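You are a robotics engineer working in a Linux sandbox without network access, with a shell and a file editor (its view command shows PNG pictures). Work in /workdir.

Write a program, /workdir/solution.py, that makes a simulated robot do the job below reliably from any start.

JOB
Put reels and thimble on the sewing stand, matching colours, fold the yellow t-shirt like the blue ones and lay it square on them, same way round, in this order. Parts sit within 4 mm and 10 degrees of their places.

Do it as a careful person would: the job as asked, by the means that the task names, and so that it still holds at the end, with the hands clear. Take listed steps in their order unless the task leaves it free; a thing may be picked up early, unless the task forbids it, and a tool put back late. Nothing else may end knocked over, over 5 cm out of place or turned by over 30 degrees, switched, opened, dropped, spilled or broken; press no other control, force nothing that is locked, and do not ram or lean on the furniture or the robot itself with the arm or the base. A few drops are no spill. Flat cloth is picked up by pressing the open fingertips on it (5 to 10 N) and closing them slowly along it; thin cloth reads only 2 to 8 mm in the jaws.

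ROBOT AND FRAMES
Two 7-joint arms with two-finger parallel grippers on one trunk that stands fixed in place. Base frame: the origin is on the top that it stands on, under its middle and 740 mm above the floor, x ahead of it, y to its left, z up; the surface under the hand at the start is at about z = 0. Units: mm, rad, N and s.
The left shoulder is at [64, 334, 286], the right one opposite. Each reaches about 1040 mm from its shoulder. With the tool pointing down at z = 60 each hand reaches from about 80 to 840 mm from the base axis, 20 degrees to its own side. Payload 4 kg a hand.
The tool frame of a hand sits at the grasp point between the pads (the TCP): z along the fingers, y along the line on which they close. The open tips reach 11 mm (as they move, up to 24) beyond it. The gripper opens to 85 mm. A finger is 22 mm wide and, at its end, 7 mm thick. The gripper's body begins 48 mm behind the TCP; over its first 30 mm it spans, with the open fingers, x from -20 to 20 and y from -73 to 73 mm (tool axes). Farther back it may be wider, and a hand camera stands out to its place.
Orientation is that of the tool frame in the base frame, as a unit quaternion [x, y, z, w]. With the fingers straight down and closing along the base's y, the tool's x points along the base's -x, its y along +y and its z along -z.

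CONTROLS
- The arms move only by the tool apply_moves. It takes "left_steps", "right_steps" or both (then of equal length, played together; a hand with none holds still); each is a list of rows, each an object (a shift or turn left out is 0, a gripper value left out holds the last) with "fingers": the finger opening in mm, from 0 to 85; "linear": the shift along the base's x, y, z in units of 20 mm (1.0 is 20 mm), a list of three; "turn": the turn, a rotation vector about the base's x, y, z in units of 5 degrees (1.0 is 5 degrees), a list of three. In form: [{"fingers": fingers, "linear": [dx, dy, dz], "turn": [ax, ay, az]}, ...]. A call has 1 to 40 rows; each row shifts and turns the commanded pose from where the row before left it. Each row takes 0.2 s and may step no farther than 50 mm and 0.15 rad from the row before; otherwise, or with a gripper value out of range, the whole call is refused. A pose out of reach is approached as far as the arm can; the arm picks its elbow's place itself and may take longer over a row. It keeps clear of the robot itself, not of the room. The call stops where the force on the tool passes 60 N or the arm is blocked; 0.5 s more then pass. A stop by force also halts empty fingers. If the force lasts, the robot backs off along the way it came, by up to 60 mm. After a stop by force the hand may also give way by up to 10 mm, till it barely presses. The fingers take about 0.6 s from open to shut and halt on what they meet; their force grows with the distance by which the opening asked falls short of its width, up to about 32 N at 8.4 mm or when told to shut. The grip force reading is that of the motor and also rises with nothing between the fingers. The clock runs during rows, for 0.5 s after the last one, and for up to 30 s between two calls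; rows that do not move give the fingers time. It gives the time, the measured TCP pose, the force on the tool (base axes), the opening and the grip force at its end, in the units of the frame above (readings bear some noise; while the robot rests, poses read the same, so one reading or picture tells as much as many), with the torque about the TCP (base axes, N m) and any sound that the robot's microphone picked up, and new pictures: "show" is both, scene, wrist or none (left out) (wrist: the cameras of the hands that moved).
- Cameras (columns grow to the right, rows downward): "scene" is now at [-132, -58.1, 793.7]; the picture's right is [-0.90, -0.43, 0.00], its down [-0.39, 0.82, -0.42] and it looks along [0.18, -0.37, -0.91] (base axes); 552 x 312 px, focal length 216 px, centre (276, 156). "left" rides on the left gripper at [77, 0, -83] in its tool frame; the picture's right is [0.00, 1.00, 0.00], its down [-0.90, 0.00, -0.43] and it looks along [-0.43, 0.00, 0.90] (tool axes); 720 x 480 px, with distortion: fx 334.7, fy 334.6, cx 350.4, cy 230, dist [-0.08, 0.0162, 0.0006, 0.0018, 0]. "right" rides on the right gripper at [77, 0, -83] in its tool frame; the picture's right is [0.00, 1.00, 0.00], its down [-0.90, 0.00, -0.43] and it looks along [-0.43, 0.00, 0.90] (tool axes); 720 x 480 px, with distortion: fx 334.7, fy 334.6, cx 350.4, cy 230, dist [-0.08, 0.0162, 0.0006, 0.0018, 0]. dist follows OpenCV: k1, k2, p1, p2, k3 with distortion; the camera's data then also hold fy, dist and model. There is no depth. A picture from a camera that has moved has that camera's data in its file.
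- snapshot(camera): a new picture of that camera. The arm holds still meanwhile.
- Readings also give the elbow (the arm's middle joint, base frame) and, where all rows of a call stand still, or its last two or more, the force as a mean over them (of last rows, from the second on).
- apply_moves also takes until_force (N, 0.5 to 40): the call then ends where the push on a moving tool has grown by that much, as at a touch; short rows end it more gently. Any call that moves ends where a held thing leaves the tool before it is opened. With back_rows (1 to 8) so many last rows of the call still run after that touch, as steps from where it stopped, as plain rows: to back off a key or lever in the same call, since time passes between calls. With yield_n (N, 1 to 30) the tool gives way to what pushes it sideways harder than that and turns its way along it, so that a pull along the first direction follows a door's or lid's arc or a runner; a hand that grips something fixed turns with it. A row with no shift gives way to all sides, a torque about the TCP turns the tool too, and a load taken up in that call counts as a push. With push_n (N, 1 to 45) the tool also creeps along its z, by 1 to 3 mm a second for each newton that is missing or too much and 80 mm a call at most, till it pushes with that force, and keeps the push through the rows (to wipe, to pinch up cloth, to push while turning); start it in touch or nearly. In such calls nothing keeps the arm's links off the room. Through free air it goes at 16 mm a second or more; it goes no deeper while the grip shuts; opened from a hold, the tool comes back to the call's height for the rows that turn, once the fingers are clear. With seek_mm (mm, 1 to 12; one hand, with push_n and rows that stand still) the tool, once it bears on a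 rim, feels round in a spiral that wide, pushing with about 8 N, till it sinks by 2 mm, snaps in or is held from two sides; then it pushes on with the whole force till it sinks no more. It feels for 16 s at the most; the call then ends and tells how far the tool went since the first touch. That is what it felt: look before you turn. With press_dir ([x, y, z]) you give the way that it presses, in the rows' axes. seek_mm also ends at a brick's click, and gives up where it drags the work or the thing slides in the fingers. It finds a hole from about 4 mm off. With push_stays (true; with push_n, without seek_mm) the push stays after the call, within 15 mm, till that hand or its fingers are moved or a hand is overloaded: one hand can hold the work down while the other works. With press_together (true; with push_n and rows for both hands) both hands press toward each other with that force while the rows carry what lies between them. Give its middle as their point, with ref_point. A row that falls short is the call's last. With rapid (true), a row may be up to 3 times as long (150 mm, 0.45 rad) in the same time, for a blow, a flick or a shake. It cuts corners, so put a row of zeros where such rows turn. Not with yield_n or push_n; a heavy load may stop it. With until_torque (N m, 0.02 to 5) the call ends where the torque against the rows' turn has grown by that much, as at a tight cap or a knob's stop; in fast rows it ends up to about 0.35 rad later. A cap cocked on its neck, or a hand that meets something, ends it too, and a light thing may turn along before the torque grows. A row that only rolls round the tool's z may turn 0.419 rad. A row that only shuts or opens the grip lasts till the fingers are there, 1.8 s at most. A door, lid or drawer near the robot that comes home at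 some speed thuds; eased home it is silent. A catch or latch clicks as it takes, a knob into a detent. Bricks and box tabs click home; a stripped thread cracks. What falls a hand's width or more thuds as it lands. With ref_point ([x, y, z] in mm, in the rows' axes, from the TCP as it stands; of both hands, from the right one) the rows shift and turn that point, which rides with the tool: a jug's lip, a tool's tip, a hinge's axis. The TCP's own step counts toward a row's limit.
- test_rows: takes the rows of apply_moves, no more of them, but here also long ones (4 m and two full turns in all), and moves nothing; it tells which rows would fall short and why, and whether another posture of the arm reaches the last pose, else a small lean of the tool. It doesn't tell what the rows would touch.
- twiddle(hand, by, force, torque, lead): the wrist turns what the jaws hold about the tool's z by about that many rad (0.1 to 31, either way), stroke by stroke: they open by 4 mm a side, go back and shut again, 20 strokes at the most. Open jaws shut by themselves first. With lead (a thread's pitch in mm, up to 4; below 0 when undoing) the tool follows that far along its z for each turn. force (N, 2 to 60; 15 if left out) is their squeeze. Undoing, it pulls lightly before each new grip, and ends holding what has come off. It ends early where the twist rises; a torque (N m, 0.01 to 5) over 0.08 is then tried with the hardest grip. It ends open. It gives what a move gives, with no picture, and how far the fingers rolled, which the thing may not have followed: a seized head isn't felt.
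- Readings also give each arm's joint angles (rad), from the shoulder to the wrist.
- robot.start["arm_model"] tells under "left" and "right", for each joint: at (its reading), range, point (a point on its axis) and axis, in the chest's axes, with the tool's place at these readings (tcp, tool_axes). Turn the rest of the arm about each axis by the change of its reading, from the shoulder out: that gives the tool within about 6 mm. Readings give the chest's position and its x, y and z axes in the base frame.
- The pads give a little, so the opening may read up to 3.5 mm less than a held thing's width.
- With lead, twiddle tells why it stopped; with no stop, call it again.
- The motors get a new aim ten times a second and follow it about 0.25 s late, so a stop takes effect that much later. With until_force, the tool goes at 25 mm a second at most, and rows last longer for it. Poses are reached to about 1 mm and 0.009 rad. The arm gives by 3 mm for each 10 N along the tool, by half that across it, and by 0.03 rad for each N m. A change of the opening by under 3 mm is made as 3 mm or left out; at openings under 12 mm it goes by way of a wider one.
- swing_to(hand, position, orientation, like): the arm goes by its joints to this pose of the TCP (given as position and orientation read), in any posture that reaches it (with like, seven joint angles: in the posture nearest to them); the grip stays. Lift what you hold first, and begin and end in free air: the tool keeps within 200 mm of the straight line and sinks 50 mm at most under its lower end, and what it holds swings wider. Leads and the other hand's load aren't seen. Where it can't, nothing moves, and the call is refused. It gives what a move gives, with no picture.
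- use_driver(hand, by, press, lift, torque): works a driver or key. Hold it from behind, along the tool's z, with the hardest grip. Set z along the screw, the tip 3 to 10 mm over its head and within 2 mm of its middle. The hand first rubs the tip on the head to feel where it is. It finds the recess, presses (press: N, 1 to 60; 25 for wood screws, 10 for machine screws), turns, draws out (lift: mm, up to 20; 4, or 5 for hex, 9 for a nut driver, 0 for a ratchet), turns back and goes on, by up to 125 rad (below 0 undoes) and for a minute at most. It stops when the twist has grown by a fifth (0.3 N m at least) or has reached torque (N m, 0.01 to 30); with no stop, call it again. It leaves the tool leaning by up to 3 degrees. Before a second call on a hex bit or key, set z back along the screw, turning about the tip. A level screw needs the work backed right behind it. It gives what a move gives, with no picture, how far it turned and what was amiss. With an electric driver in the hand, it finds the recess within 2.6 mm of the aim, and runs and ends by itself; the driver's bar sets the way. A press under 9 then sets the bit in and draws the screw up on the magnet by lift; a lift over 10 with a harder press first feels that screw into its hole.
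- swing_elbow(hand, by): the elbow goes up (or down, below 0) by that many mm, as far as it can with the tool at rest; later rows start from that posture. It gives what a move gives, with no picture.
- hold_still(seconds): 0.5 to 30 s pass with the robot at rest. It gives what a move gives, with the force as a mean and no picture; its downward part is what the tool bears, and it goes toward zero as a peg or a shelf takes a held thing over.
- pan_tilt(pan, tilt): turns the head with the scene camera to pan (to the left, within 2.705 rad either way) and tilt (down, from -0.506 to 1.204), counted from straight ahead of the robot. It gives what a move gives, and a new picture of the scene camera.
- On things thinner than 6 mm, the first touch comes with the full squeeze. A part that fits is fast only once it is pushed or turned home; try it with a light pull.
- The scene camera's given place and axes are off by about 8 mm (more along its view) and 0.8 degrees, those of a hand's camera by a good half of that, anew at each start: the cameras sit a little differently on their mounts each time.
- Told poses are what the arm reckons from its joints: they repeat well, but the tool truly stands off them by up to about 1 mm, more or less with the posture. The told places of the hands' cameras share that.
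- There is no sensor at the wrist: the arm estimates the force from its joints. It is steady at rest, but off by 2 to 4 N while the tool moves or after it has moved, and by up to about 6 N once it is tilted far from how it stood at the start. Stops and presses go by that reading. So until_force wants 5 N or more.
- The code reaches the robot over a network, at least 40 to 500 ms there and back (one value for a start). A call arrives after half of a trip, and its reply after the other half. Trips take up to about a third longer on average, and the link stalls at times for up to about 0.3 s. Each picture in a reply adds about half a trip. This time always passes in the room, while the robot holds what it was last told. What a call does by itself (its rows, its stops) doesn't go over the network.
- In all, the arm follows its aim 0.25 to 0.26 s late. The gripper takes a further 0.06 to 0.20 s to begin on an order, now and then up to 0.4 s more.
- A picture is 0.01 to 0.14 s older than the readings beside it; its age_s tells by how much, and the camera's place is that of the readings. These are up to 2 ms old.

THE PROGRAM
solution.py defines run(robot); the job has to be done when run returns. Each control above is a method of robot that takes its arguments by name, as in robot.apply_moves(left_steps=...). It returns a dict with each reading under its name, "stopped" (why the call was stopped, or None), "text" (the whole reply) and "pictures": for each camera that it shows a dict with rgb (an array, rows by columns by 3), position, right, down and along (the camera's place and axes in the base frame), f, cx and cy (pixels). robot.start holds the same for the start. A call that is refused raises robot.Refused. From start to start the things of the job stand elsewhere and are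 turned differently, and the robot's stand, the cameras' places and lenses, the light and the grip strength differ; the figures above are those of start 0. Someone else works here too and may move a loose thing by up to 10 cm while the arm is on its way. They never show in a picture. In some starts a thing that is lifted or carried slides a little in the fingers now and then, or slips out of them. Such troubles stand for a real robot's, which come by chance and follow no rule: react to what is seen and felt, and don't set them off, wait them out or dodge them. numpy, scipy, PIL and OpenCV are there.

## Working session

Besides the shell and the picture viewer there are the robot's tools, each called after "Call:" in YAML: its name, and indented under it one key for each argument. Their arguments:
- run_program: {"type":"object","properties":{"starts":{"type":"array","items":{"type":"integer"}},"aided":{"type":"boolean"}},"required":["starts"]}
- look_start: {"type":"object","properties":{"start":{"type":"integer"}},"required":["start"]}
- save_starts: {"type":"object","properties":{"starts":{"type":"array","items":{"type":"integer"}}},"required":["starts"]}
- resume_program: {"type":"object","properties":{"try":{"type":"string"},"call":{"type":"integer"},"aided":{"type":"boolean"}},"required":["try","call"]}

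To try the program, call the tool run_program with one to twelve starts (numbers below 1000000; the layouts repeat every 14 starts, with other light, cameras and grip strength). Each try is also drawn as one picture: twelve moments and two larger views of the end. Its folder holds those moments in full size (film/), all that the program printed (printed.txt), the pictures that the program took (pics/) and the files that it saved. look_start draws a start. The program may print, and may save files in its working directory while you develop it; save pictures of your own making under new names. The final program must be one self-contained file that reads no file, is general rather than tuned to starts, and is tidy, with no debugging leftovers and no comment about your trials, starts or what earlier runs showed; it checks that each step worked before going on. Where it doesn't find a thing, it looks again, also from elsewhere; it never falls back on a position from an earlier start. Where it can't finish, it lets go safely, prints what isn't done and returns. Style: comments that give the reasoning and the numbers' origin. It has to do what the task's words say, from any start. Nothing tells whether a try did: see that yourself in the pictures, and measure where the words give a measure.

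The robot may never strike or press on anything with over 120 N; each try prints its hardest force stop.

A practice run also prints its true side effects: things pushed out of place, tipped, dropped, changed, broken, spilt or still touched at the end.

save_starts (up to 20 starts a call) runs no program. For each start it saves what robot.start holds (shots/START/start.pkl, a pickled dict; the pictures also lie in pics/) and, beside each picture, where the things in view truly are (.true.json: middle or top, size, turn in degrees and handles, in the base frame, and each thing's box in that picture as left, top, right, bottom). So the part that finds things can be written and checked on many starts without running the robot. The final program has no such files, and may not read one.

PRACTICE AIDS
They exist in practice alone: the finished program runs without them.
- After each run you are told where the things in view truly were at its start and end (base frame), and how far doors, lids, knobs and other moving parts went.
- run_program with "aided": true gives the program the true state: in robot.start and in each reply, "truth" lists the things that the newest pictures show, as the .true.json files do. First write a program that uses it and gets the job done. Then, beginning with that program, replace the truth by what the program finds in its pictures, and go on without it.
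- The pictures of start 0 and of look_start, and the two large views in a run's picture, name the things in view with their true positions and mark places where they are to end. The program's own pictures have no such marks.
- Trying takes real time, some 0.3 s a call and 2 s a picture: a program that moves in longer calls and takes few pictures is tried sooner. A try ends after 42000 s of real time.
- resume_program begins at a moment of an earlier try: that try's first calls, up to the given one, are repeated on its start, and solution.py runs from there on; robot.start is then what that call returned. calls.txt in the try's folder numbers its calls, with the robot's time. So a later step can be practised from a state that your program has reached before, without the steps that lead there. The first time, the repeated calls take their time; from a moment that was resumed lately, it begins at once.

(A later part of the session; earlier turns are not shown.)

```bash
cd /workdir && cat old/src_020/g_outline.py; diff old/src_020/h_pair.py src/h_pair.py
```

```text
# ---------------------------------------------------------------- seeing the shirts

# A shirt's frame has its origin at the back of the neck, x across and y toward the collar.
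# All sizes are measured in pictures.  Outlines run clockwise.
SHIRT_LENGTH, SHIRT_HALF = 405.0, 158.0     # from the neck to the hem, and to the side
FOLD_LENGTH, FOLD_HALF = 201.0, 89.0        # the same for a folded blue shirt
HEM_PART = 210.0                            # folded under here, the hem ends just short of the shoulders


def mirrored(*half):
    """An outline from the points on its side of positive x."""
    half = np.array([at(p) for p in half])
    return np.vstack([half[::-1] * (-1, 1, 1), half])


COLLAR = mirrored((0.5, 1), (30, 4), (52, 11), (62, 2), (FOLD_HALF, -10))
FOLDED = np.vstack([COLLAR, -mirrored((FOLD_HALF, FOLD_LENGTH), (FOLD_HALF, 25))])
SKIRT = -mirrored((SHIRT_HALF, 0), (SHIRT_HALF, -180))          # counted from the middle of the hem


class Patch:
    """The largest piece of cloth of one colour, as it looks from above."""

    def __init__(self, views, middle, kind, z=4.0, brink=np.inf):
        self.views, self.plan = views, Plan(views, middle, 400, z=z, brink=brink)
        mask = self.plan.patch(self.plan.kinds & kind > 0)
        self.area = mask.sum() * self.plan.cell ** 2
        if self.area < 4000:
            raise Trouble("a shirt is not to be seen")
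        cells = np.where(mask, ndimage.distance_transform_edt(mask) - 0.5, 0.5 - ndimage.distance_transform_edt(~mask))
        self.depths = np.float32(cells * self.plan.cell)
        self.rim = self.plan.contour(mask)
        self.middle = (self.rim.min(0) + self.rim.max(0)) / 2

    def depth(self, points):
        """How far inside the outline points are."""
        return sample(self.depths, self.plan.cells(points))

    def inner(self, depth):
        return self.plan.points[self.depths > depth]

    def fit(self, corners, poses, slack):
        """Which share of an edge lies within about `slack` mm of the outline, and runs along it."""
        points, along = outline(corners, 7, closed=False)
        inner, outer = (self.depth(placed(points + d * np.cross(along, UP), poses)) for d in (3, -3))
        return (np.exp(-((inner + outer) / 2 / slack) ** 2) * np.clip((inner - outer) / 6, 0, 1) ** 2).mean(-1)

    def matches(self, score, slack, yaws=(0, 2 * np.pi)):
        """The frames, with their origins on the outline, that score best, and their scores; the best comes first."""
        poses = np.array([(*p[:2], yaw) for p in self.rim[::len(self.rim) // 300 + 1] for yaw in np.arange(*yaws, 0.08)])
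        seeds = peaks(poses, score(poses, 1.8 * slack), -1, 25)[:6]
        return sorted((climb(lambda trials: score(trials, slack), seed, (7, 7, 0.08)) for seed in seeds), key=lambda fit: -fit[1])

    def collar(self):
        """The shirt's frame, and the face that shows there: 1 is the front, -1 the back, 0 no collar."""
        def score(poses, slack):
            # The collar's ends stand out like two horns, which chance edges lack.
            horns = (self.depth(placed(mirrored((51, 5)), poses)).min(-1)
                     - self.depth(placed(mirrored((15, 5), (69, 5)), poses)).max(-1))
            return self.fit(COLLAR, poses, slack) + 0.05 * np.clip(horns, -2, 6)

        fits = self.matches(score, 4)
        log('   COLLAR', *[f'{p * (1, 1, 57.3)} {v:.2f} {self.neckline(p):.3f};' for p, v in fits if v > 0.55 or v == fits[0][1]])
        for pose, value in fits:
            if value > 0.55 and self.neckline(pose) > 0.025:
                return pose, 1
        return fits[0][0], -int(fits[0][1] > 0.8)  # without the neckline to bear it out, the outline has to fit closely

    def neckline(self, pose):
        """How dark the best U-shaped line under the neck is: 0.03 and more on the front, 0.01 at most on the back."""
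        points = placed(np.dstack([*np.meshgrid(np.arange(-90, 91), np.arange(20, -91, -1)), np.full((111, 181), self.plan.z)]), pose)
        view, = nearest_views(self.views, points.mean((0, 1)))
        light = cv2.GaussianBlur(sample(view.colour, view.project(points))[..., 2], (0, 0), 1.0)
        shift, sag, skew, half, power = combinations(np.arange(-6, 7, 1.5), np.arange(42, 68, 1.5), np.arange(-12, 13, 3),
                                                     (57, 61, 65), (2.2, 2.7, 3.3)).T[..., None]
        t = np.linspace(-0.88, 0.88, 45)
        curves = np.stack([90 + shift + t * half + skew * (1 - t * t), 20 + sag * (1 - np.abs(t) ** power)], -1)
        across = unit(np.gradient(curves, axis=1))[..., ::-1] * (-4, 4)
        valley = np.minimum(sample(light, curves + across), sample(light, curves - across)) - sample(light, curves)
        return np.clip(valley, -0.06, 0.06).mean(1).max()

    def cuff(self, pose, side, free):
        """The free point next to the upper corner of one sleeve, or None if there is none beyond the shoulder."""
        points = self.inner(8)
        x, y, _ = seen_from(points, pose).T
        outward = (side * x + 0.35 * y) * (y > -190) * free(points)
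        return at(points[outward.argmax()]) if outward.max() > 135 else None

    def sleeve(self, free):
        """A guess at a sleeve.  Laid down by its diagonal, the shirt runs to a point at the hem, while at
        the other end a sleeve sticks out away from the robot."""
        rim, points = self.rim[::4], self.inner(8)
        first, last = rim[list(np.unravel_index(norm(rim[:, None] - rim).argmax(), (len(rim),) * 2))]
        along = (points - (first + last) / 2) @ unit(last - first)
        along *= np.sign(along[np.abs(along) > norm(last - first) / 2 - 110].sum() + 1e-9)
        return at(points[np.argmax(along + 0.8 * points[:, 0] + 1000 * free(points))])

    def waist(self):
        """If the body lies flat, hem away from the robot: the hem's frame, and points at both ends of the cross fold."""
        def score(poses, slack):
            return np.cbrt(np.prod([self.fit(SKIRT[k:k + 2], poses, slack) for k in range(3)], 0))

        pose, value = self.matches(score, 9, (0.7, 2.5))[0]
        log('   HEM', pose * (1, 1, 57.3), round(value, 2), self.area)
        if value < 0.55 or self.depth(placed(combinations((-135, 0, 135), (25, 120, 215), [0]), pose)).min() < 0:
            return None
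        spots = []
        for side in (-1, 1):
            hem, edge = self.depth(placed([[(side * 130, 12, 0)] * 5, [(side * 140, y, 0) for y in range(150, 200, 10)]], pose))
            spots.append((side * (140 + np.median(edge) - 13), 12 - hem[0] + HEM_PART, 0))
        return pose, np.array(spots)

    def halved(self, pose):
        """If the hem lies folded under, with a straight fold at the right length: the frame set square to that fold."""
        x, y, _ = seen_from(self.rim, pose).T
        fold = (np.abs(x) < 125) & (y < -130)
        if fold.sum() < 100:
            return None
        slope, offset = np.polyfit(x[fold], y[fold], 1)
        log('   HALVED', round(-offset), round(slope, 3), round(np.abs(y - slope * x - offset)[fold].max(), 1))
        if np.abs(y - slope * x - offset)[fold].max() > 10 or abs(slope) > 0.12 or not 192 < -offset < 224:
            return None
        return pose + (0, 0, slope)

    def span(self, pose, x):
        """The y of the upper and the lower edge along a line of a shirt's frame."""
        ys = np.arange(40.0, -270, -1)
        inside = ys[self.depth(placed(combinations([x], ys, [0]), pose)) > 0]
        if len(inside) < 150:
            raise Trouble("the shirt does not lie as it should")
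        return inside[0], inside[-1]
74,77c74,76
<     def sites(self, path, shape, droop=0.0):
<         """A few good places at which to lay cloth along a path, as (cost, lines).  The rows of `shape` give,
<         for some y of the path's frame, the cloth's half width and how little an overlap matters there, in mm.
<         Of an overhang at the front edge, the share `droop` is forgiven."""
---
>     def sites(self, path, shape):
>         """For each of a few directions, the best place at which to lay cloth along a path, as (cost, pose).  The rows
>         of `shape` give, for some y of the path's frame, the cloth's half width and how little an overlap matters there."""
83,96c82,88
<         poses = self.table.spots(15, np.linspace(-0.7, 0.7, 9) - path[-1].angle, margin=-10)
<         poses = poses[poses[:, 0] > 100]
<         points = placed(cloth, poses)
<         points[..., 0] -= droop * np.maximum(points[..., 0] - self.table.edges[1, 0], 0)
<         gaps = sample(free, floor.cells(points)) + np.interp(cloth[:, 1], along, spares)
<         costs = ((np.maximum(20 - gaps, 0) / 15) ** 2 + (np.maximum(80 - gaps, 0) / 200) ** 2).sum(1)
<         roomy = costs < costs.min() + 30
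<         lines = laid_out(path, poses[roomy])
<         costs = costs[roomy] + self.awkward(lines)
<         chosen = []
<         for k in np.argsort(costs)[:400]:
<             if len(chosen) < 4 and all(norm((lines[k, -1] - other[-1])[:4] * (1, 1, 0, 200)) > 60 for _, other in chosen):
<                 chosen.append((costs[k], lines[k]))
<         return chosen
---
>         for angle in np.linspace(-0.7, 0.7, 7):
>             poses = self.table.spots(15, [angle - path[-1].angle], margin=-10)
>             poses = poses[poses[:, 0] > 100]
>             gaps = sample(free, floor.cells(placed(cloth, poses))) + np.interp(cloth[:, 1], along, spares)
>             costs = ((np.maximum(20 - gaps, 0) / 15) ** 2 + (np.maximum(80 - gaps, 0) / 200) ** 2).sum(1)
>             costs += self.awkward(laid_out(path, poses))
>             yield costs.min(), poses[costs.argmin()]
101,102d92
<         if middle is None:
<             return [start]
109,114c99,103
<     def choose(self, options, middle):
<         """The easiest of some (cost, line to pinch, lines to lay, angle between the line and the way the fingers close)."""
<         best = (np.inf,)
<         for cost, take, lay, twist in sorted(options, key=lambda option: option[0] + abs(option[1][3])):
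<             lines = [*self.route(take, middle, lay[0])[::-2][::-1], lay[len(lay) // 2], lay[-1]]; L = []
<             for yaws in combinations(*[(twist, twist - np.pi)] * 2):
---
>     def plan(self, folds, middle, bound=np.inf):
>         """The easiest way to make one of some folds, each a line to pinch and lines to lay: (cost, yaws, *fold)."""
>         options = []
>         for take, lay in folds:
>             for yaws in combinations(*[(np.pi / 2, -np.pi / 2)] * 2):   # the fingers close across the line
116,122c105,111
<                 grips, keys = self.keys([take], yaws, 30), self.keys(lines, yaws)
<                 effort = self.body.effort({h: grips[h] + keys[h] for h in HANDS}, best[0] - cost)
<                 best = cheapest([best, (cost + effort, yaws, take, lay)]); L.append(cost + effort)
<             log('   OPTION', round(cost, 2), round(twist, 1), np.array(L), take[:5], lay[-1][:5])
<         _, self.yaws, take, lay = best
<         log('   CHOSEN', round(best[0], 1), vec(*self.yaws.values()))
<         return Line(*take), lay
---
>                 grips, keys = self.keys([take], yaws, 30), self.keys([*self.route(take, middle, lay[0]), *lay[1::2]], yaws)
>                 ways = {h: grips[h] + keys[h] for h in HANDS}
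>                 options.append((self.body.effort(grips), ways, yaws, take, lay))
>         best = (bound,)
>         for _, ways, *fold in sorted(options, key=lambda option: option[0]):
>             best = cheapest([best, (self.body.effort(ways, best[0]), *fold)])
>         return best
```

```bash
cd /workdir && cat old/src_020/c_camera.py src/e_scene.py
```

```text
# ---------------------------------------------------------------- cameras

# What a pixel shows, as bits so that a test can allow several; 0 is a hidden pixel.
GREY, DARK, WOOD, BROWN, RED, GREEN, BLUE, YELLOW = (1 << k for k in range(8))
ANY = 255


def kinds(colour):
    """Sorts colours by limits that lie midway between those of the things of the job."""
    red, green, light = np.moveaxis(colour, -1, 0)
    woody = (red > 0.09) & (red + green > 0.24)
    yellow = (green - 1.5 * red > 0.24) & (red > -0.05) & (green > 0.3)  # cloth and brass: less red than wood
    return np.uint8(np.select(
        [green < -0.22, red - green > 0.3, yellow, (red < -0.12) & (green > 0.02),
         woody & (light > -0.25), woody, light < -0.6],
        [BLUE, RED, YELLOW, GREEN, WOOD, BROWN, DARK], GREY))


def sample(image, uv):
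    """Bilinear samples of a picture at an array of (column, row) pairs."""
    grid = np.float32(uv).reshape(len(uv), -1, 2)
    values = cv2.remap(image, grid, None, cv2.INTER_LINEAR, borderMode=cv2.BORDER_REPLICATE)
    return values.reshape(uv.shape[:-1] + image.shape[2:])


def outline(corners, spacing, closed=True):
    """Evenly spread points along a polygon, and the direction of the edge at each."""
    corners = np.asarray(corners, float)
    points, directions = [], []
    for a, b in zip(corners, np.roll(corners, -1, 0) if closed else corners[1:]):
        count = max(int(round(norm(b - a) / spacing)), 1)
        points += [a + (b - a) * (k + 0.5) / count for k in range(count)]
        directions += [unit(b - a)] * count
    return np.array(points), np.array(directions)


class View:
    """A picture with its camera's pose and lens."""

    def __init__(self, picture):
        self.rgb = np.float32(picture["rgb"])
        self.eye = vec(*picture["position"])
        self.R = Rot.from_matrix(np.array([picture[k] for k in ("right", "down", "along")]).T).as_matrix()
        self.focal = vec(picture["f"], picture.get("fy", picture["f"]))
        self.centre = vec(picture["cx"], picture["cy"])
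        self.dist = vec(*picture.get("dist", [0] * 5))
        # Colours are kept as log(R/G), log(G/B) and log brightness, each taken
        # against the picture's grey parts: that removes colour cast and exposure.
        logs = np.log(cv2.GaussianBlur(self.rgb, (0, 0), 0.8) + 4)
        self.colour = np.dstack([logs[..., 0] - logs[..., 1], logs[..., 1] - logs[..., 2], logs.max(2)])
        some = self.colour[::4, ::4].reshape(-1, 3)
        grey = some[(np.abs(some[:, :2]).max(1) < 0.25) & (some[:, 2] > np.percentile(some[:, 2], 30))]
        self.colour -= np.median(grey, 0) if len(grey) > 200 else np.float32([0, 0, 4.9])
        self.kinds = np.pad(kinds(self.colour)[3:-3, 3:-3], 3)

    def corrected(self, fix):
        """The same picture from a camera that is shifted by fix[:3] and turned by fix[3:] in its own axes."""
        view = copy(self)
        view.eye = self.eye + self.R @ fix[:3]
        view.R = self.R @ Rot.from_rotvec(fix[3:]).as_matrix()
        return view

    def _bend(self, xy):
        k1, k2, p1, p2, k3 = self.dist
        x, y = xy[..., 0], xy[..., 1]
        r = np.minimum(x * x + y * y, 4)  # the polynomial only holds inside the picture
        radial = r * (k1 + r * (k2 + r * k3))
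        return np.stack([x * radial + 2 * p1 * x * y + p2 * (r + 2 * x * x),
                         y * radial + 2 * p2 * x * y + p1 * (r + 2 * y * y)], -1)

    def project(self, points):
        local = (points - self.eye) @ self.R
        xy = np.clip(local[..., :2] / np.maximum(local[..., 2:], 1e-3), -8, 8)
        return (xy + self._bend(xy)) * self.focal + self.centre

    def rays(self, uv):
        xy = bent = (np.asarray(uv, float) - self.centre) / self.focal
        for _ in range(6):
            xy = bent - self._bend(xy)
        return unit(np.concatenate([xy, np.ones_like(xy[..., :1])], -1) @ self.R.T)

    def ground(self, uv, z=0.0):
        """The points at height z that these pixels show."""
        rays = self.rays(uv)
        return self.eye + rays * (z - self.eye[2]) / np.minimum(rays[..., 2:], -0.05)

    def shows(self, uv):
        """The kind of each pixel."""
        height, width = self.kinds.shape
        return self.kinds[np.clip(np.int32(uv[..., 1] + 0.5), 0, height - 1),
                          np.clip(np.int32(uv[..., 0] + 0.5), 0, width - 1)]

    def cover(self, corners):
        """Hides what lies behind a convex thing."""
        ahead = corners[(corners - self.eye) @ self.R[:, 2] > 5]
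        if len(ahead) > 2:
            cv2.fillConvexPoly(self.kinds, cv2.convexHull(np.int32(self.project(ahead))), 0)

    def hide(self, centres, radii):
        """Hides what lies behind a chain of balls."""
        depth = (centres - self.eye) @ self.R[:, 2]
        ring = np.array([toward(a) for a in np.arange(0, 6.2, 0.5)])
        for k in range(len(centres) - 1):
            if depth[k:k + 2].min() > 40:
                rims = [c + r * ring @ tool_axes(c - self.eye, self.R[:, 0]).T
                        for c, r in zip(centres[k:k + 2], radii[k:k + 2])]
                self.cover(np.vstack(rims))


# A hand camera is off by about 4.5 mm and 0.45 degrees (data sheet).
MOUNT_ERROR = vec(4.5, 4.5, 6, 0.008, 0.008, 0.008)
# Edges of one wide-open finger in the tool frame, each running so that the lighter
# side is on the same hand.  The finger is 22 mm wide and 7 mm thick, stands
# 42.5 mm off the axis and ends 11 mm beyond the TCP; its corners are rounded by
# about 0.7 mm.  The first three edges frame its light flank beside 2 mm of rubber;
# the others are the rubber's outline.
PAD_EDGES = (((10.3, 49.8, -0.6), (10.3, 49.8, -24.6)), ((10.3, 49, -25.6), (10.3, 45, -25.6)),
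             ((10.3, 44.55, -24.6), (10.3, 44.55, 7.4)),
             ((6.3, 42.5, 10.4), (-6.7, 42.5, 10.4)), ((-11, 42.7, 4.4), (-11, 42.7, -24.6)))


def mount_fix(view, light, tcp, R):
    """How a hand camera truly sits, from where the dark pads are in `light`, its mean log picture."""
    share = np.linspace(0, 1, 10)[:, None]
    edges = np.array([vec(*a) + share * (vec(*b) - a) for a, b in PAD_EDGES])
    pads = [tcp + (edges * (1, side, 1)) @ R.T for side in (1, -1)]

    def refine(fix):
        for span, step in ((42, 1.0), (4, 0.25), (1.5, 0.125)):
            shifts = np.mgrid[-span:span + step:step, -span:span + step:step].reshape(2, -1).T[:, None]
            found, total = [], 0
            for side, pad in zip((1, -1), pads):
                uv = view.corrected(fix).project(pad)
                outward = (side * unit(np.gradient(uv, axis=1))[..., ::-1] * (-1, 1)).reshape(-1, 2)
                spots = uv.reshape(-1, 2) + shifts
                contrast = sample(light, spots + 1.2 * outward) - sample(light, spots - 1.2 * outward)
                scores = (contrast / np.sqrt(np.abs(contrast) + 0.05)).sum(1)
                found.append(spots[scores.argmax()].mean(0))
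                total += scores.max()

            def misfit(x):
                shown = [view.corrected(x * MOUNT_ERROR).project(pad).mean((0, 1)) for pad in pads]
                return np.append((np.array(shown) - found) / 0.4, x)

            fix = least_squares(misfit, fix / MOUNT_ERROR).x * MOUNT_ERROR
        return -total, fix

    # A shift along the view changes the pads' size, which sliding the edges about cannot undo.
    return cheapest(refine(vec(0, 0, along, 0, 0, 0)) for along in (-10, 0, 10))[1]


class Eyes:
    """Takes pictures, corrects the hand cameras' poses and masks the robot itself."""

    def __init__(self, body):
        self.body = body
        self.lights = {h: [] for h in HANDS}
        self.fix = {h: np.zeros(6) for h in HANDS}
        self.leaflet = np.zeros((0, 3))
        for hand in HANDS:
            self.view(hand, body.state["pictures"][hand])

    def look(self, camera):
        return self.view(camera, self.body.call("snapshot", camera=camera)["pictures"][camera])

    def view(self, camera, picture):
        body, view = self.body, View(picture)
        if camera in HANDS:
            tcp, R, half = body.position(camera), body.axes(camera), body.opening(camera) / 2
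            if half > 42 and len(self.lights[camera]) < 6:
                # In the mean of several pictures the background blurs and the pads stay sharp.
                self.lights[camera].append(view.colour[..., 2])
                self.fix[camera] = mount_fix(view, np.mean(self.lights[camera], 0), tcp, R)
            view = view.corrected(self.fix[camera])
            for side in (1, -1):
                finger = np.array([(0, half + 4, finger_reach(2 * half) - 6), (0, half + 7, -22),
                                   (0, half + 10, -40), (0, 50, -70), (0, 0, -75)])
                view.hide(tcp + (finger * (1, side, 1)) @ R.T, (13, 15, 20, 30, 36))
            view.kinds[430:] = 0
        for hand, arm in body.arm.items():
            balls = body.balls(hand)
            chain = [0, 3, 6] if hand == camera else [0, 3, 6, 8, 12, 15, 13, 14, 16, 17]
            view.hide(np.vstack([at(arm.shoulder, 30), arm.shoulder, balls[chain]]),
                      np.append((50, 55), arm.radius[chain] + 12))
        view.hide(np.array([(25, 0, 40), (10, 0, 110), *map(on_mast, (200, 450, 650))]), (62, 62, 28, 28, 28))
        view.cover(self.leaflet)
        return view


class Plan:
    """A view from straight above, put together from pictures, of what lies at one height."""

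    BEND = 20.0     # radius with which the shirt hangs over an edge

    def __init__(self, views, middle, half, cell=2.0, z=4.0, brink=np.inf):
        self.cell, self.z = cell, z
        self.corner = middle[:2] - half
        counts = np.int_(2 * np.broadcast_to(half, 2) / cell)
        self.points = self.world(np.mgrid[:counts[0], :counts[1]].T)
        self.colour = np.zeros(self.points.shape, np.float32)
        best = np.zeros(self.points.shape[:2])
        # What hangs down beyond x = brink is drawn as if it lay flat.
        over = np.maximum(self.points[..., :1] - brink, 0)
        angle = np.minimum(over / self.BEND, np.pi / 2)
        normals = np.sin(angle) * X + np.cos(angle) * UP
        surface = self.points + self.BEND * (normals - UP) - over * X - (over - self.BEND * angle) * UP
        for view in views:
            uv, sight = view.project(surface), view.eye - surface
            sharpness = view.focal[0] * np.maximum((sight * normals).sum(-1), 0) ** 2 / norm(sight) ** 3
            sharpness *= view.shows(uv) > 0
            self.colour[sharpness > best] = sample(view.colour, uv)[sharpness > best]
            best = np.maximum(best, sharpness)
        self.kinds = kinds(self.colour) * (best > 0)

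    def world(self, cells):
        xy = self.corner + self.cell * np.asarray(cells, float)
        return np.concatenate([xy, np.full_like(xy[..., :1], self.z)], -1)

    def cells(self, points):
        return (points[..., :2] - self.corner) / self.cell

    def patch(self, mask):
        """The largest connected part of a mask, without holes."""
        labels, count = ndimage.label(ndimage.binary_opening(mask))
        if not count:
            return labels > 0
        return ndimage.binary_fill_holes(labels == np.bincount(labels[labels > 0]).argmax())

    def contour(self, mask):
        found = cv2.findContours(np.uint8(mask), cv2.RETR_EXTERNAL, cv2.CHAIN_APPROX_NONE)[0]
        return self.world(max(found, key=len)[:, 0])


# ---------------------------------------------------------------- the survey

YAWS = np.arange(16) * np.pi / 8
DOWN = tool_axes(-UP, X)
CAMERA = vec(77, 0, -83)    # a hand camera's place in its tool frame


def leaning(yaw, lean=0.0):
    """Fingers down with the camera toward `yaw`; a lean swings the fingers to the camera's side and lifts it."""
    return turn(UP, yaw) @ turn(Y, -lean) @ DOWN


def viewpoint(spot, R, angle, distance, fingers=None):
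    """The hand's place from which its camera sees a spot this far off the fingers' direction."""
    return Key(spot - R @ (CAMERA + distance * vec(-np.sin(angle), 0, np.cos(angle))), R, fingers)


def grip_cost(body, hand, key):
    """How awkward a grip is for the arm, and for the open fingers between other things."""
    q, cost = body.posture(hand, key, rounds=6)
    cost += 2 * sum(norm(p - key.p) < 60 for p in body.missed[hand])
    pads = key.p + np.outer((0.5, -0.5), (key.fingers + 8) * key.R[:, 1])
    return cost + 0.01 * q[6] ** 2 + 0.005 * (np.maximum(22 - body.room.gap(pads), 0) ** 2).sum()


class Scene:
    """The robot with what it knows of the top and the larger things on it."""

    def __init__(self, robot):
        self.body = Body(robot)
        self.eyes = Eyes(self.body)
        self.table, self.cloth = None, {}

    def explore(self):
        """Finds the top with the head alone, so that the hands know where they may go to look closer."""
        room = self.body.room
        sweep = [self.eyes.view("scene", self.body.call("pan_tilt", pan=pan, tilt=1.15)["pictures"]["scene"])
                 for pan in (-1.1, 1.1, 0)]
        self.table = Table(sweep)
        room.low, room.high = self.table.walls
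        views = self.survey()
        self.table = Table(sweep + views)
        room.low, room.high = self.table.walls
        leaflet = find_leaflet(sweep + views, self.table)
        if leaflet is not None:
            # Its print shows a stand and reels, so it is masked in every picture.
            self.eyes.leaflet = placed(LEAFLET_BULK, leaflet)
            rows = ((25, 30, 75), (75, 35, 170), (150, 50, 270))  # from the foot: distance, radius, height
            room.things["leaflet"] = [(*placed((along, back, 0), leaflet)[:2], radius, height)
                                      for back, radius, height in rows for along in range(-180, 181, 45)]
            for view in views:
                view.cover(self.eyes.leaflet)
        self.note_cloth(views)
        return views

    def survey(self, variant=0):
        """Pictures of the whole top from four places along it; each variant looks from other sides."""
        (_, right), (front, left) = self.table.edges
        x = np.clip(front - 110, 330, 400) - (0, 50, 50, -60)[variant % 4]
        stations = np.linspace(left - 190, right + 190, 4)
        views = []
        for ys in (stations[1::2], stations[::2]):
            yaw = (0, 1.1, -1.1, 0)[variant % 4]
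            lean = 0.45 - np.arctan2(x + CAMERA[0] - self.table.middle[0], 500) if yaw == 0 else 0.15
            reply = self.body.move({h: Key(vec(x, y, 420), leaning(yaw, lean), 85) for h, y in zip(HANDS, ys)},
                                   show="wrist")
            views += [self.eyes.view(h, reply["pictures"][h]) for h in HANDS]
        return views

    def note_cloth(self, views):
        """Tells the planner where the shirts lie."""
        plan = Plan(views, self.table.middle, np.ptp(self.table.edges, axis=0) / 2, cell=6.0, z=20.0)
        for name, kind, height in (("pile", BLUE, 45), ("shirt", YELLOW, 65)):
            patch = plan.patch(plan.kinds == kind)
            if patch.any():
                rim = plan.contour(patch)[::4]
                self.cloth[name] = rim.mean(0)
                self.body.room.things[name] = [(*(p + 12 * unit(rim.mean(0) - p))[:2], 15, height) for p in rim]

    def open_spot(self, hand, near):
        """A place on the bare top, in easy reach of a hand and not far from a point."""
        spots = self.table.spots(20)
        free = np.minimum(self.body.room.gap(spots), self.table.inside(spots) + 30)
        stretch = np.abs(norm(spots - at(self.body.arm[hand].shoulder)) - 420)
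        return spots[np.argmin(0.3 * stretch + 0.05 * norm(spots - near) - np.minimum(free, 110))]

    def look_from(self, hand, *keys):
        return self.eyes.view(hand, self.body.travel(hand, *keys, show="wrist")["pictures"][hand])

    def look_at(self, spot, slant, distance, sides=YAWS, aims=(0.45, 0.15)):
        """A picture of a spot, `slant` rad off the vertical, from as near to one of some sides as an arm can."""
        options = []
        for hand in sorted(HANDS, key=lambda h: norm(self.body.arm[h].shoulder - spot)):
            if not options or cheapest(options)[0] > 0.6:
                for yaw in sides[0] + YAWS[::2]:
                    for R, angle in zip((leaning(yaw, aims[0] - slant), leaning(yaw + np.pi, aims[1] + slant)), aims):
                        # Where the hand has to lean, it is placed anew so that the spot stays in the picture.
                        q, cost = self.body.posture(hand, viewpoint(spot, R, angle, distance), rounds=8)
                        key = viewpoint(spot, self.body.arm[hand].pose(q)[1], angle, distance, 85)
                        cost += grip_cost(self.body, hand, key) + 0.5 * np.abs(wrap(yaw - vec(*sides))).min() ** 2
                        options.append((cost + 0.02 * norm(turn_between(self.body.axes(hand), R)), hand, key))
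        _, hand, key = cheapest(options)
        self.body.make_way(hand, [key])
        return self.look_from(hand, key)

    def overlook(self, spot):
        """A picture from each hand; together they show 48 by 100 cm about a spot, clear of the fingers."""
        keys = {h: viewpoint(at(spot) + SIDE[h] * 140 * Y, DOWN, 0.33, 490, 85) for h in HANDS}
        reply = self.body.move(keys, show="wrist")
        return [self.eyes.view(h, reply["pictures"][h]) for h in HANDS]
```

```bash
cd /workdir && cat src/f_parts.py src/z_dev.py exp/c3.py
```

```text
# ---------------------------------------------------------------- reels and thimble

LEANS = (0, -0.2, 0.2, -0.35, 0.4, 0.55, 0.7)   # close to its own foot an arm can only come in leaning
# A quarter turn that starts at this lean keeps both camera and wrist 30 mm over the top.
TIPPING_LEAN = -0.6
CARRY = POST_TOP + 22               # height of a carried part's foot; it may slide 20 mm in the fingers


def grip_reach(height, lean):
    """How far beyond the TCP a part's middle sits when the 22 mm wide fingertips stay 2.5 mm over its foot."""
    return finger_reach(25) - (height / 2 - 2.5 - 11 * np.sin(abs(lean))) / np.cos(lean)


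def best_yaw(body, hand, centre, lean, reach, fingers):
    """The cost of the easiest way round to hold a round part at a place, and that grip."""
    keys = [Key(centre, leaning(yaw, lean), fingers, EXACT, reach) for yaw in YAWS]
    return cheapest((grip_cost(body, hand, key), key) for key in keys)


def held_pose(view, R, part):
    """Where a part sits in the fingers, which let it slide and swing only in their own plane."""
    def poses(trials):
        return (part.centre + trials[:, :1] * R[:, 0] + trials[:, 1:2] * R[:, 2],
                Rot.from_rotvec(trials[:, 2:] * R[:, 1]).apply(part.axis))

    def score(trials):
        doubt = 0.012 if part.name == "thimble" else 0.002  # the gleam on brass has edges of its own
        return (edge_strength(view, part_edges(view, part.name, *poses(trials), 0.9), True)
                - doubt * np.minimum(norm(trials * (1, 1, 30)), 12))

    trials = combinations(np.arange(-8, 8.1, 0.7), np.arange(-4, 18.1, 0.7), np.arange(-0.36, 0.37, 0.06))
    best = climb(score, trials[score(trials).argmax()], (1, 1, 0.07))[0]
    return Part(part.name, *(a[0] for a in poses(best[None])))


class Sewing:
    """Puts each reel on the pin of its colour, then the thimble on the post."""

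    def __init__(self, scene, views):
        self.scene, self.body, self.table = scene, scene.body, scene.table
        self.stand = find_stand(views, self.table)
        self.glimpsed = [p.centre for p in upright_parts(views, self.table)]
        self.parts, self.lost = {}, {}
        self.hand = self.origin = self.width = None

    # ---- knowing where things are

    def name_parts(self):
        """The survey shows the reels from above and to 1 cm; their threads need a closer look from aside."""
        def off_stand(point):
            return norm(at(point - self.stand.middle)) > STAND_RADIUS + 8

        while self.glimpsed:
            spot = self.glimpsed.pop()
            if off_stand(spot) and all(norm(p.centre - spot) > 18 for p in self.parts.values()):
                found = upright_parts([self.scene.look_at(spot, 0.5, 290)], self.table, spot)
                self.parts.update((p.name, p) for p in found if p.name != "reel" and off_stand(p.centre))

    def note_room(self, wanted=None):
        things = [(*p.centre[:2], size(p.name)[0] / 2, size(p.name)[1]) for p in self.parts.values() if p.name != wanted]
        things += [(*seat[:2], REEL_RADIUS, DECK + REEL_HEIGHT) for seat in self.stand.seats.values()]
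        things += [(*self.stand.middle[:2], r, z) for r, z in ((STAND_RADIUS, DECK), (THIMBLE_RADIUS, POST_TOP + 5))]
        self.body.room.things["sewing"] = things

    def goal(self, name):
        """The middle of a part in its place; the thimble hangs on the post 6 mm under the post's top."""
        if name == "thimble":
            return at(self.stand.middle, POST_TOP - 6)
        return self.stand.seats[name] + REEL_HEIGHT / 2 * UP

    def missing(self, variant):
        """Finds the stand anew and gives the parts that are not in their places on it."""
        self.stand = self.stand or find_stand(self.scene.survey(variant), self.table)
        if self.stand:
            view = self.scene.look_at(self.stand.middle, 0.22, 260)
            self.stand = find_stand([view], self.table, self.stand.middle) or stand_again(view, self.stand)
        if not self.stand:
            raise Trouble("the stand is not to be seen")
        self.note_room()
        names = []
        for name in (*THREADS, "thimble"):
            part = part_again(view, Part(name, self.goal(name), UP))
            top, kind = (ring(6, 9), YELLOW) if name == "thimble" else (ring(9, REEL_HEIGHT / 2), WOOD | BROWN)
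            if not part or norm(part.centre - self.goal(name)) > 4 or share([view], part.centre + top, kind) < 0.7:
                names.append(name)
        return names

    def search(self, name, variant):
        """Finds a part anew in whatever pose it lies: about where it was lost, else anywhere on the top."""
        def spots():
            if name in self.lost:
                yield self.lost.pop(name)
            yield from peaks(*likely_poses(self.scene.survey(variant), self.table, self.stand, name), 0.12, 150)[:3]

        for spot in spots():
            for _ in range(2):  # far off the middle of the pictures the pose is too rough
                views = [self.scene.look_at(at(spot, 15), 0.5, 280)]
                views.append(self.scene.look_at(at(spot, 15), 0.5, 280, bearing(views[0].eye - spot[:3]) + vec(2, -2)))
                part = stray_part(views, self.table, self.stand, name, spot)
                if not part or norm(part.centre[:2] - spot[:2]) < 90:
                    break
                spot = part.centre
            if part:
                return self.way_round(part) if name == "thimble" else part
        raise Trouble(f"the {name} part is not to be seen")

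    def way_round(self, thimble):
        """Points the thimble's axis to its dome: the other end shows its dark inside."""
        def light(end):
            spot = thimble.centre + THIMBLE_HEIGHT / 2 * end
            view = self.scene.look_at(spot, 0.2, 200) if end[2] > 0.7 else self.scene.look_at(spot, 0.75, 220, [bearing(end)])
            disc = spot + np.vstack([ring(2), ring(5)]) @ facing(view, spot, end)
            return np.median(sample(view.colour, view.project(disc))[:, 2])

        # From above, the dome is at least as bright as the top, and the inside half as bright at most.
        other = np.log(0.7) if thimble.axis[2] > 0.7 else light(-thimble.axis)
        return thimble._replace(axis=thimble.axis * np.sign(light(thimble.axis) - other))

    # ---- handling

    def holding(self):
        return abs(self.body.opening(self.hand) + 2 - self.width) < 4  # the pads give by about 2 mm

    def pick(self, part, take):
        """Takes a part up after a last look from just above; gives it as it sits in the tool frame."""
        body, hand = self.body, self.hand
        view = self.scene.look_from(hand, take._replace(p=take.p + 70 * UP), take._replace(p=take.p + 45 * UP))
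        seen = part_again(view, part)
        if not seen or (part.name in THREADS and thread_colour(view, seen) not in (None, part.name)):
            raise Trouble(f"the {part.name} part is not where it was")
        way = seen.centre - body.position(hand, take.reach)
        body.shift({hand: at(way)})
        body.shift({hand: way[2] * UP}, step=5, until_force=10)
        self.width, R = extent(part, take.R[:, 1]), body.axes(hand)
        if norm(body.position(hand, take.reach) - seen.centre) > 5:
            raise Trouble("the fingers met something on their way down")
        body.grip([hand], self.width - 10)
        if not self.holding():
            raise Trouble(f"the {part.name} part is not in the fingers")
        held = Part(part.name, (seen.centre - body.position(hand)) @ R * (1, 0, 1), part.axis @ R)
        self.origin = Key(body.position(hand), R, take.fingers, EXACT)
        body.shift({hand: (CARRY + extent(part, UP) / 2 - seen.centre[2]) * UP}, step=30)
        return held

    def set_down(self, put):
        body, hand = self.body, self.hand
        over = put._replace(fingers=None)
        body.travel(hand, over._replace(p=put.p + CARRY * UP), over._replace(p=put.p + 22 * UP))
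        body.shift({hand: (put.p - body.position(hand, put.reach))[2] * UP}, step=4, until_force=7)
        self.let_go(put.fingers)

    def let_go(self, opening):
        body, hand = self.body, self.hand
        body.grip([hand], *np.minimum((body.opening(hand) + 5, opening), 85))
        self.origin = None
        body.shift({hand: max(140 - body.position(hand)[2], 1) * UP}, step=25)

    def tip(self, part):
        """Turns a fallen part toward upright by a quarter; from a cramped place it is only moved into the open."""
        body, plans = self.body, []
        for hand in HANDS:
            for quarter, yaw in enumerate(bearing(part.axis) + YAWS[::4]):
                turns = part.axis[2] < -0.7 or quarter == 0 or (quarter == 2 and part.name in THREADS)
                for lean in LEANS + (TIPPING_LEAN,) * int(turns):
                    R = leaning(yaw, lean)
                    take = Key(part.centre, R, extent(part, R[:, 1]) + 14, EXACT, grip_reach(extent(part, UP), lean))
                    plans.append((grip_cost(body, hand, take) + (lean != TIPPING_LEAN) * (1 + abs(lean)), hand, lean, quarter, take))
        _, self.hand, lean, quarter, take = cheapest(plans)
        spot = self.scene.open_spot(self.hand, part.centre)
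        if lean == TIPPING_LEAN:
            height = sum(size(part.name)) - extent(part, UP)
            take = take._replace(reach=max(take.reach, grip_reach(height, lean + np.pi / 2)))
            put = best_yaw(body, self.hand, at(spot, height / 2), lean + np.pi / 2, take.reach, take.fingers)[1]
        else:
            put = best_yaw(body, self.hand, at(spot, extent(part, UP) / 2), TIPPING_LEAN, take.reach, take.fingers)[1]
            put = put._replace(R=leaning(bearing(put.R[:, 0]) + quarter * np.pi / 2, lean))
        body.make_way(self.hand, [take, put])
        self.pick(part, take)
        self.set_down(put)

    def seat(self, part):
        """Takes an upright part to its place."""
        body, (width, height), plans = self.body, size(part.name), []
        for lean in LEANS:
            for hand in sorted(HANDS, key=lambda h: norm(body.arm[h].shoulder - self.stand.middle)):
                if not plans or cheapest(plans)[0] > 0.25 + 3 * lean ** 2:
                    cost, take = best_yaw(body, hand, part.centre, lean, grip_reach(height, lean), width + 22)
                    more, put = best_yaw(body, hand, self.goal(part.name), lean, take.reach, width + 12)
                    plans.append((cost + more + 3 * lean ** 2, hand, take, put))
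        _, self.hand, take, put = cheapest(plans)
        body.make_way(self.hand, [take, put])
        held = self.pick(part, take)
        body.travel(self.hand, put._replace(p=at(put.p, CARRY + height / 2), fingers=None))
        for _ in range(4):
            held, home = self.insert(held)
            if home:
                return self.let_go(put.fingers)
            body.shift({self.hand: 15 * UP})
        raise Trouble(f"the {part.name} part does not go onto its place")

    def insert(self, held):
        """One go from just over the place.  Part and stand are measured in one picture, so its errors cancel."""
        body, hand, name = self.body, self.hand, held.name
        view, tcp, R = self.scene.eyes.look(hand), body.position(hand), body.axes(hand)
        (width, height), top = size(name), POST_TOP if name == "thimble" else PIN_TOP
        part = held_pose(view, R, Part(name, tcp + R @ held.centre, R @ held.axis))
        held = Part(name, (part.centre - tcp) @ R, part.axis @ R)
        if not self.holding() or (name in THREADS and thread_colour(view, part) not in (None, name)):
            raise Trouble(f"the fingers do not hold the {name} part")
        view.cover(part.centre + np.vstack([ring(width / 2 + 1, z) for z in (-height / 2, height)]))
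        stand = stand_again(view, self.stand)
        if not stand:
            raise Trouble("the stand is not where it was")
        self.stand, depth = stand, top + height / 2 - self.goal(name)[2]

        def way():
            return self.goal(name) - body.position(hand) - body.axes(hand) @ held.centre

        R = Rot.from_rotvec(np.cross(part.axis, UP)).as_matrix() @ R
        body.move({hand: Key(self.goal(name) + (depth + 5) * UP - R @ held.centre, R, None, EXACT)}, step=15)
        body.shift({hand: at(way())})
        body.shift({hand: (way()[2] - 1) * UP}, step=4, until_force=7)
        log('   DOWN', way())
        if -way()[2] > depth / 2 and self.holding():
            body.play({hand: [{}] * 2}, push_n=9, seek_mm=4, press_dir=[0, 0, -1])
            log('   SEEK', way())
        return held, -way()[2] < depth / 2  # from half way on it can only slide home

    def fetch(self, name, variant):
        """One step for a part: onto the stand if it is upright, else toward upright.  Tells whether it is on."""
        self.note_room(name)
        part = self.parts.pop(name, None) or self.search(name, variant)
        if part.axis[2] > 0.7 and norm(part.centre - self.goal(name)) < 4:
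            return True
        try:
            (self.seat if part.axis[2] > 0.7 else self.tip)(part)
        except Trouble:
            if self.origin and self.holding():
                self.body.unjam()
                self.set_down(self.origin)
            else:
                self.let_go(self.body.opening(self.hand) + 5)
            raise
        finally:
            self.lost[name] = self.body.position(self.hand)
        return part.axis[2] > 0.7

    def run(self):
        """Gives the parts that are not in their places at the end."""
        names, doubt, checked = [*THREADS, "thimble"], self.stand is None, False
        tries = dict.fromkeys(names, 0)
        for step in range(24):
            try:
                self.body.unjam()
                if doubt:
                    names, doubt, checked = self.missing(step), False, True
                self.name_parts()
                name = next((name for name in names if tries[name] < 7), None)
                if not name and checked:
                    break
                doubt, checked = not name, False
                if name:
                    tries[name] += 1
                    if self.fetch(name, tries[name]):
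                        names.remove(name)
            except Trouble as trouble:
                log('   TROUBLE', trouble)
                doubt = True
        return names


# ================= development only
import os, time, json, builtins, pickle, traceback
np.set_printoptions(precision=1, suppress=True, linewidth=160)
_LOG = []
def log(*a):
    if not os.path.exists('.link'): return builtins.print(*a)
    if not _LOG: _LOG.append(open('log.txt', 'w'))
    builtins.print(*a, file=_LOG[0], flush=True)
T0 = time.time(); LIMIT = [1e9]
class TimeUp(BaseException): pass
class Spy:
    def __init__(s, robot):
        s._r = robot; s.start = robot.start; s.Refused = robot.Refused; s.n = 0; s.k = 0; s.truth = {}; s.t = robot.start.get('time_s', 0); s.tag = ''; s.st = {}; s.extra = {}
        if 'left_position' not in s.start: s.start = dict(s.start, **{k: v for k, v in robot.hold_still(seconds=0.5).items() if k != 'pictures'})
        if 'arm_model' not in s.start: s.start = dict(s.start, arm_model=ARM_MODEL)
        s.note(s.start); globals()['SPY'] = s
    def note(s, r):
        s.st.update({k: v for k, v in r.items() if k.startswith(('left_', 'right_', 'head'))})
        for t in r.get('truth', []):
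            if t['name'] == 'folded blue t-shirt' and t['centre'][2] < 20: continue
            s.truth[t['name']] = t
    def shirt(s):
        t = s.truth.get('yellow t-shirt')
        if t: log('   SHIRT', np.int_(t['own_corners']).tolist(), np.int_(t['neck']).tolist(), t['lies_open'], t['top_z'])
        return t
    def __getattr__(s, name):
        def f(**kw):
            t = time.time(); s.n += 1
            if t - T0 > LIMIT[0]: raise TimeUp()
            try: r = getattr(s._r, name)(**kw)
            except s.Refused as e:
                log(f'#{s.n} {name} REFUSED', e); raise
            s.note(r); who = [f.name for f in traceback.extract_stack()[:-1] if f.name not in ('call', 'play', 'move', 'shift', 'grip', 'snap', 'travel', 'look', '<listcomp>', '<dictcomp>', '<lambda>')][-1]
            hs = [h for h in HANDS if h + '_steps' in kw or kw.get('hand') == h]
            extra = [l[:170] for l in r['text'].split('\n') if not l.startswith(('time_s', 'left_', 'right_', 'chest', 'head', 'taken', 'stopped')) and 'joints allow' not in l]
            if 'time_s' in r:
                n = len(kw.get(hs[0] + '_steps', [])) if hs else ''
                log(f"#{s.n} {who}{'' if name == 'apply_moves' else ':' + name} {n} t{r['time_s']:.0f} +{r['time_s'] - s.t:.1f} r{time.time() - t:.0f}",
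                    *[f"{h[0]}:{np.round(r[h + '_position']).astype(int).tolist()} w{r[h + '_grip_width']} F{r[h + '_ft_force']} q{np.round(r[h + '_joint angles'], 1).tolist()}".replace(', ', ',') for h in hs],
                    (r['stopped'] or '').replace('the force on the tool changed by as much as was asked', 'TOUCH').split('; the commanded')[0][:150], extra or '')
                s.t = r['time_s']
            for cam, pic in r['pictures'].items():
                s.k += 1; nm = f'v{s.k:03d}_{cam}_{s.tag or who}'
                cv2.imwrite(nm + '.png', pic['rgb'][..., ::-1]); log(f'#{s.n} pic', nm)
                json.dump(dict(cam={k: (v.tolist() if hasattr(v, 'tolist') else v) for k, v in pic.items() if k != 'rgb'}, truth=s.truth, call=s.n, st=s.st, **s.extra, **({'fix': {h: EYES.fix[h].tolist() for h in HANDS}} if 'EYES' in globals() else {})), open(nm + '.json', 'w'))
            return r
        return f
ARM_MODEL = {'left': {'at': [0.83671, 0.64839, 0.11659, 0.72867, -0.07138, 1.76732, 2.38377], 'range': [[-3.05433, 3.05433], [-2.19911, 2.19911], [-3.05433, 3.05433], [0.03491, 2.53073], [-3.05433, 3.05433], [-2.04204, 2.04204], [-3.05433, 3.05433]], 'point': [[60.0, 330.0, -128.3], [64.0, 333.6, 0.0], [153.8, 243.5, 167.7], [234.6, 144.5, 335.0], [378.8, -0.6, 375.2], [454.2, -72.2, 395.9], [454.1, -72.3, 228.4]], 'axis': [[0.0, 0.0, -1.0], [0.7425, 0.6699, 0.0], [0.4045, -0.4484, 0.7971], [0.6754, 0.7341, 0.0702], [0.7124, -0.6741, 0.1952], [0.6872, 0.7264, 0.0002], [0.0001, 0.0002, -1.0]], 'slides': [False, False, False, False, False, False, False], 'tcp': [454.1, -72.2, 86.4], 'tool_axes': [[-1.0, -0.0001, -0.0001], [-0.0001, 1.0, 0.0002], [0.0001, 0.0002, -1.0]]}, 'right': {'at': [-1.35577, 0.4105, 0.31556, 1.40848, -0.12531, 1.34355, -1.46398], 'range':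 [[-3.05433, 3.05433], [-2.19911, 2.19911], [-3.05433, 3.05433], [0.03491, 2.53073], [-3.05433, 3.05433], [-2.04204, 2.04204], [-3.05433, 3.05433]], 'point': [[60.0, -330.0, -128.3], [54.7, -331.1, 0.0], [66.4, -414.5, 192.9], [90.6, -497.0, 385.1], [75.7, -699.4, 337.1], [65.1, -802.1, 313.2], [64.9, -801.9, 145.7]], 'axis': [[0.0, 0.0, 1.0], [0.977, 0.2133, 0.0], [-0.0851, 0.3899, -0.9169], [0.9895, -0.0752, -0.1238], [0.1019, 0.9688, 0.2261], [0.9946, -0.1041, -0.0022], [0.0021, -0.001, 1.0]], 'slides': [False, False, False, False, False, False, False], 'tcp': [64.6, -801.8, 3.7], 'tool_axes': [[-1.0, -0.0025, 0.0021], [-0.0025, 1.0, 0.001], [-0.0021, 0.001, -1.0]]}}
def PEEK(tag):
    if os.path.exists('.link'):
        old, SPY.tag = SPY.tag, tag; SPY.snapshot(camera='scene'); SPY.tag = old; SPY.shirt()

def run(robot):
    global EYES
    LIMIT[0] = 4800
    n = int(os.getcwd().split('start')[-1]); k = STARTS.index(n)
    sc = Scene(Spy(robot)); b = sc.body; EYES = sc.eyes
    sw = Sewing(sc, sc.explore()); out = [sw.run()]
    b.room.things['stand'] = [(*sw.stand.middle[:2], 72, 80)]
    F = Folding(sc); last = ['heap']; cycle = [0]; variant(k, 0)
    def stage(name):
        f = getattr(F, name)
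        def g(*a, **kw):
            log('   STAGE', name, round(time.time() - T0), PRM if name in ('halve', 'finish') else ''); last[0] = name; out.append(name[:2] + str(round(SPY.t)))
            try: return f(*a, **kw)
            except Trouble as e: last[0] = 'after'; out.append('!' + str(e)[:40]); raise
        setattr(F, name, g)
    for name in ('grab', 'spread', 'halve', 'finish'): stage(name)
    look, neat = F.look, F.neat
    def look2():
        SPY.tag = last[0]
        try: return look()
        finally: SPY.tag = ''; SPY.shirt()
    def neat2():
        SPY.tag = 'end'; r = neat(); SPY.shirt(); SPY.tag = 'aside'; out.append('NEAT' if r else 'untidy')
        with suppress(Trouble):
            for a in (-1.0, 1.2): sc.look_at(placed((0, -95, 55), F.pile), 0.8, 300, [a])
        SPY.tag = ''; cycle[0] += 1; variant(k, cycle[0]); return False
    F.look, F.neat = look2, neat2
    try: out.append(F.run())
    except TimeUp: out.append('TimeUp')
    except Exception: out.append(traceback.format_exc()[-400:])
    finally: print(k, round(SPY.t), round(time.time() - T0), *out)
def variant(k, c):
    PRM.update(hx=(135, 105, 165)[(k + c) % 3], top=(30, 40)[(k // 3 + c) % 2], lean=(0, 0, 0, 0.5)[(k + 2 * c) % 4], open=34)
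STARTS = [14, 29, 44, 17, 18, 19, 174, 21, 50, 37, 25, 40]
```

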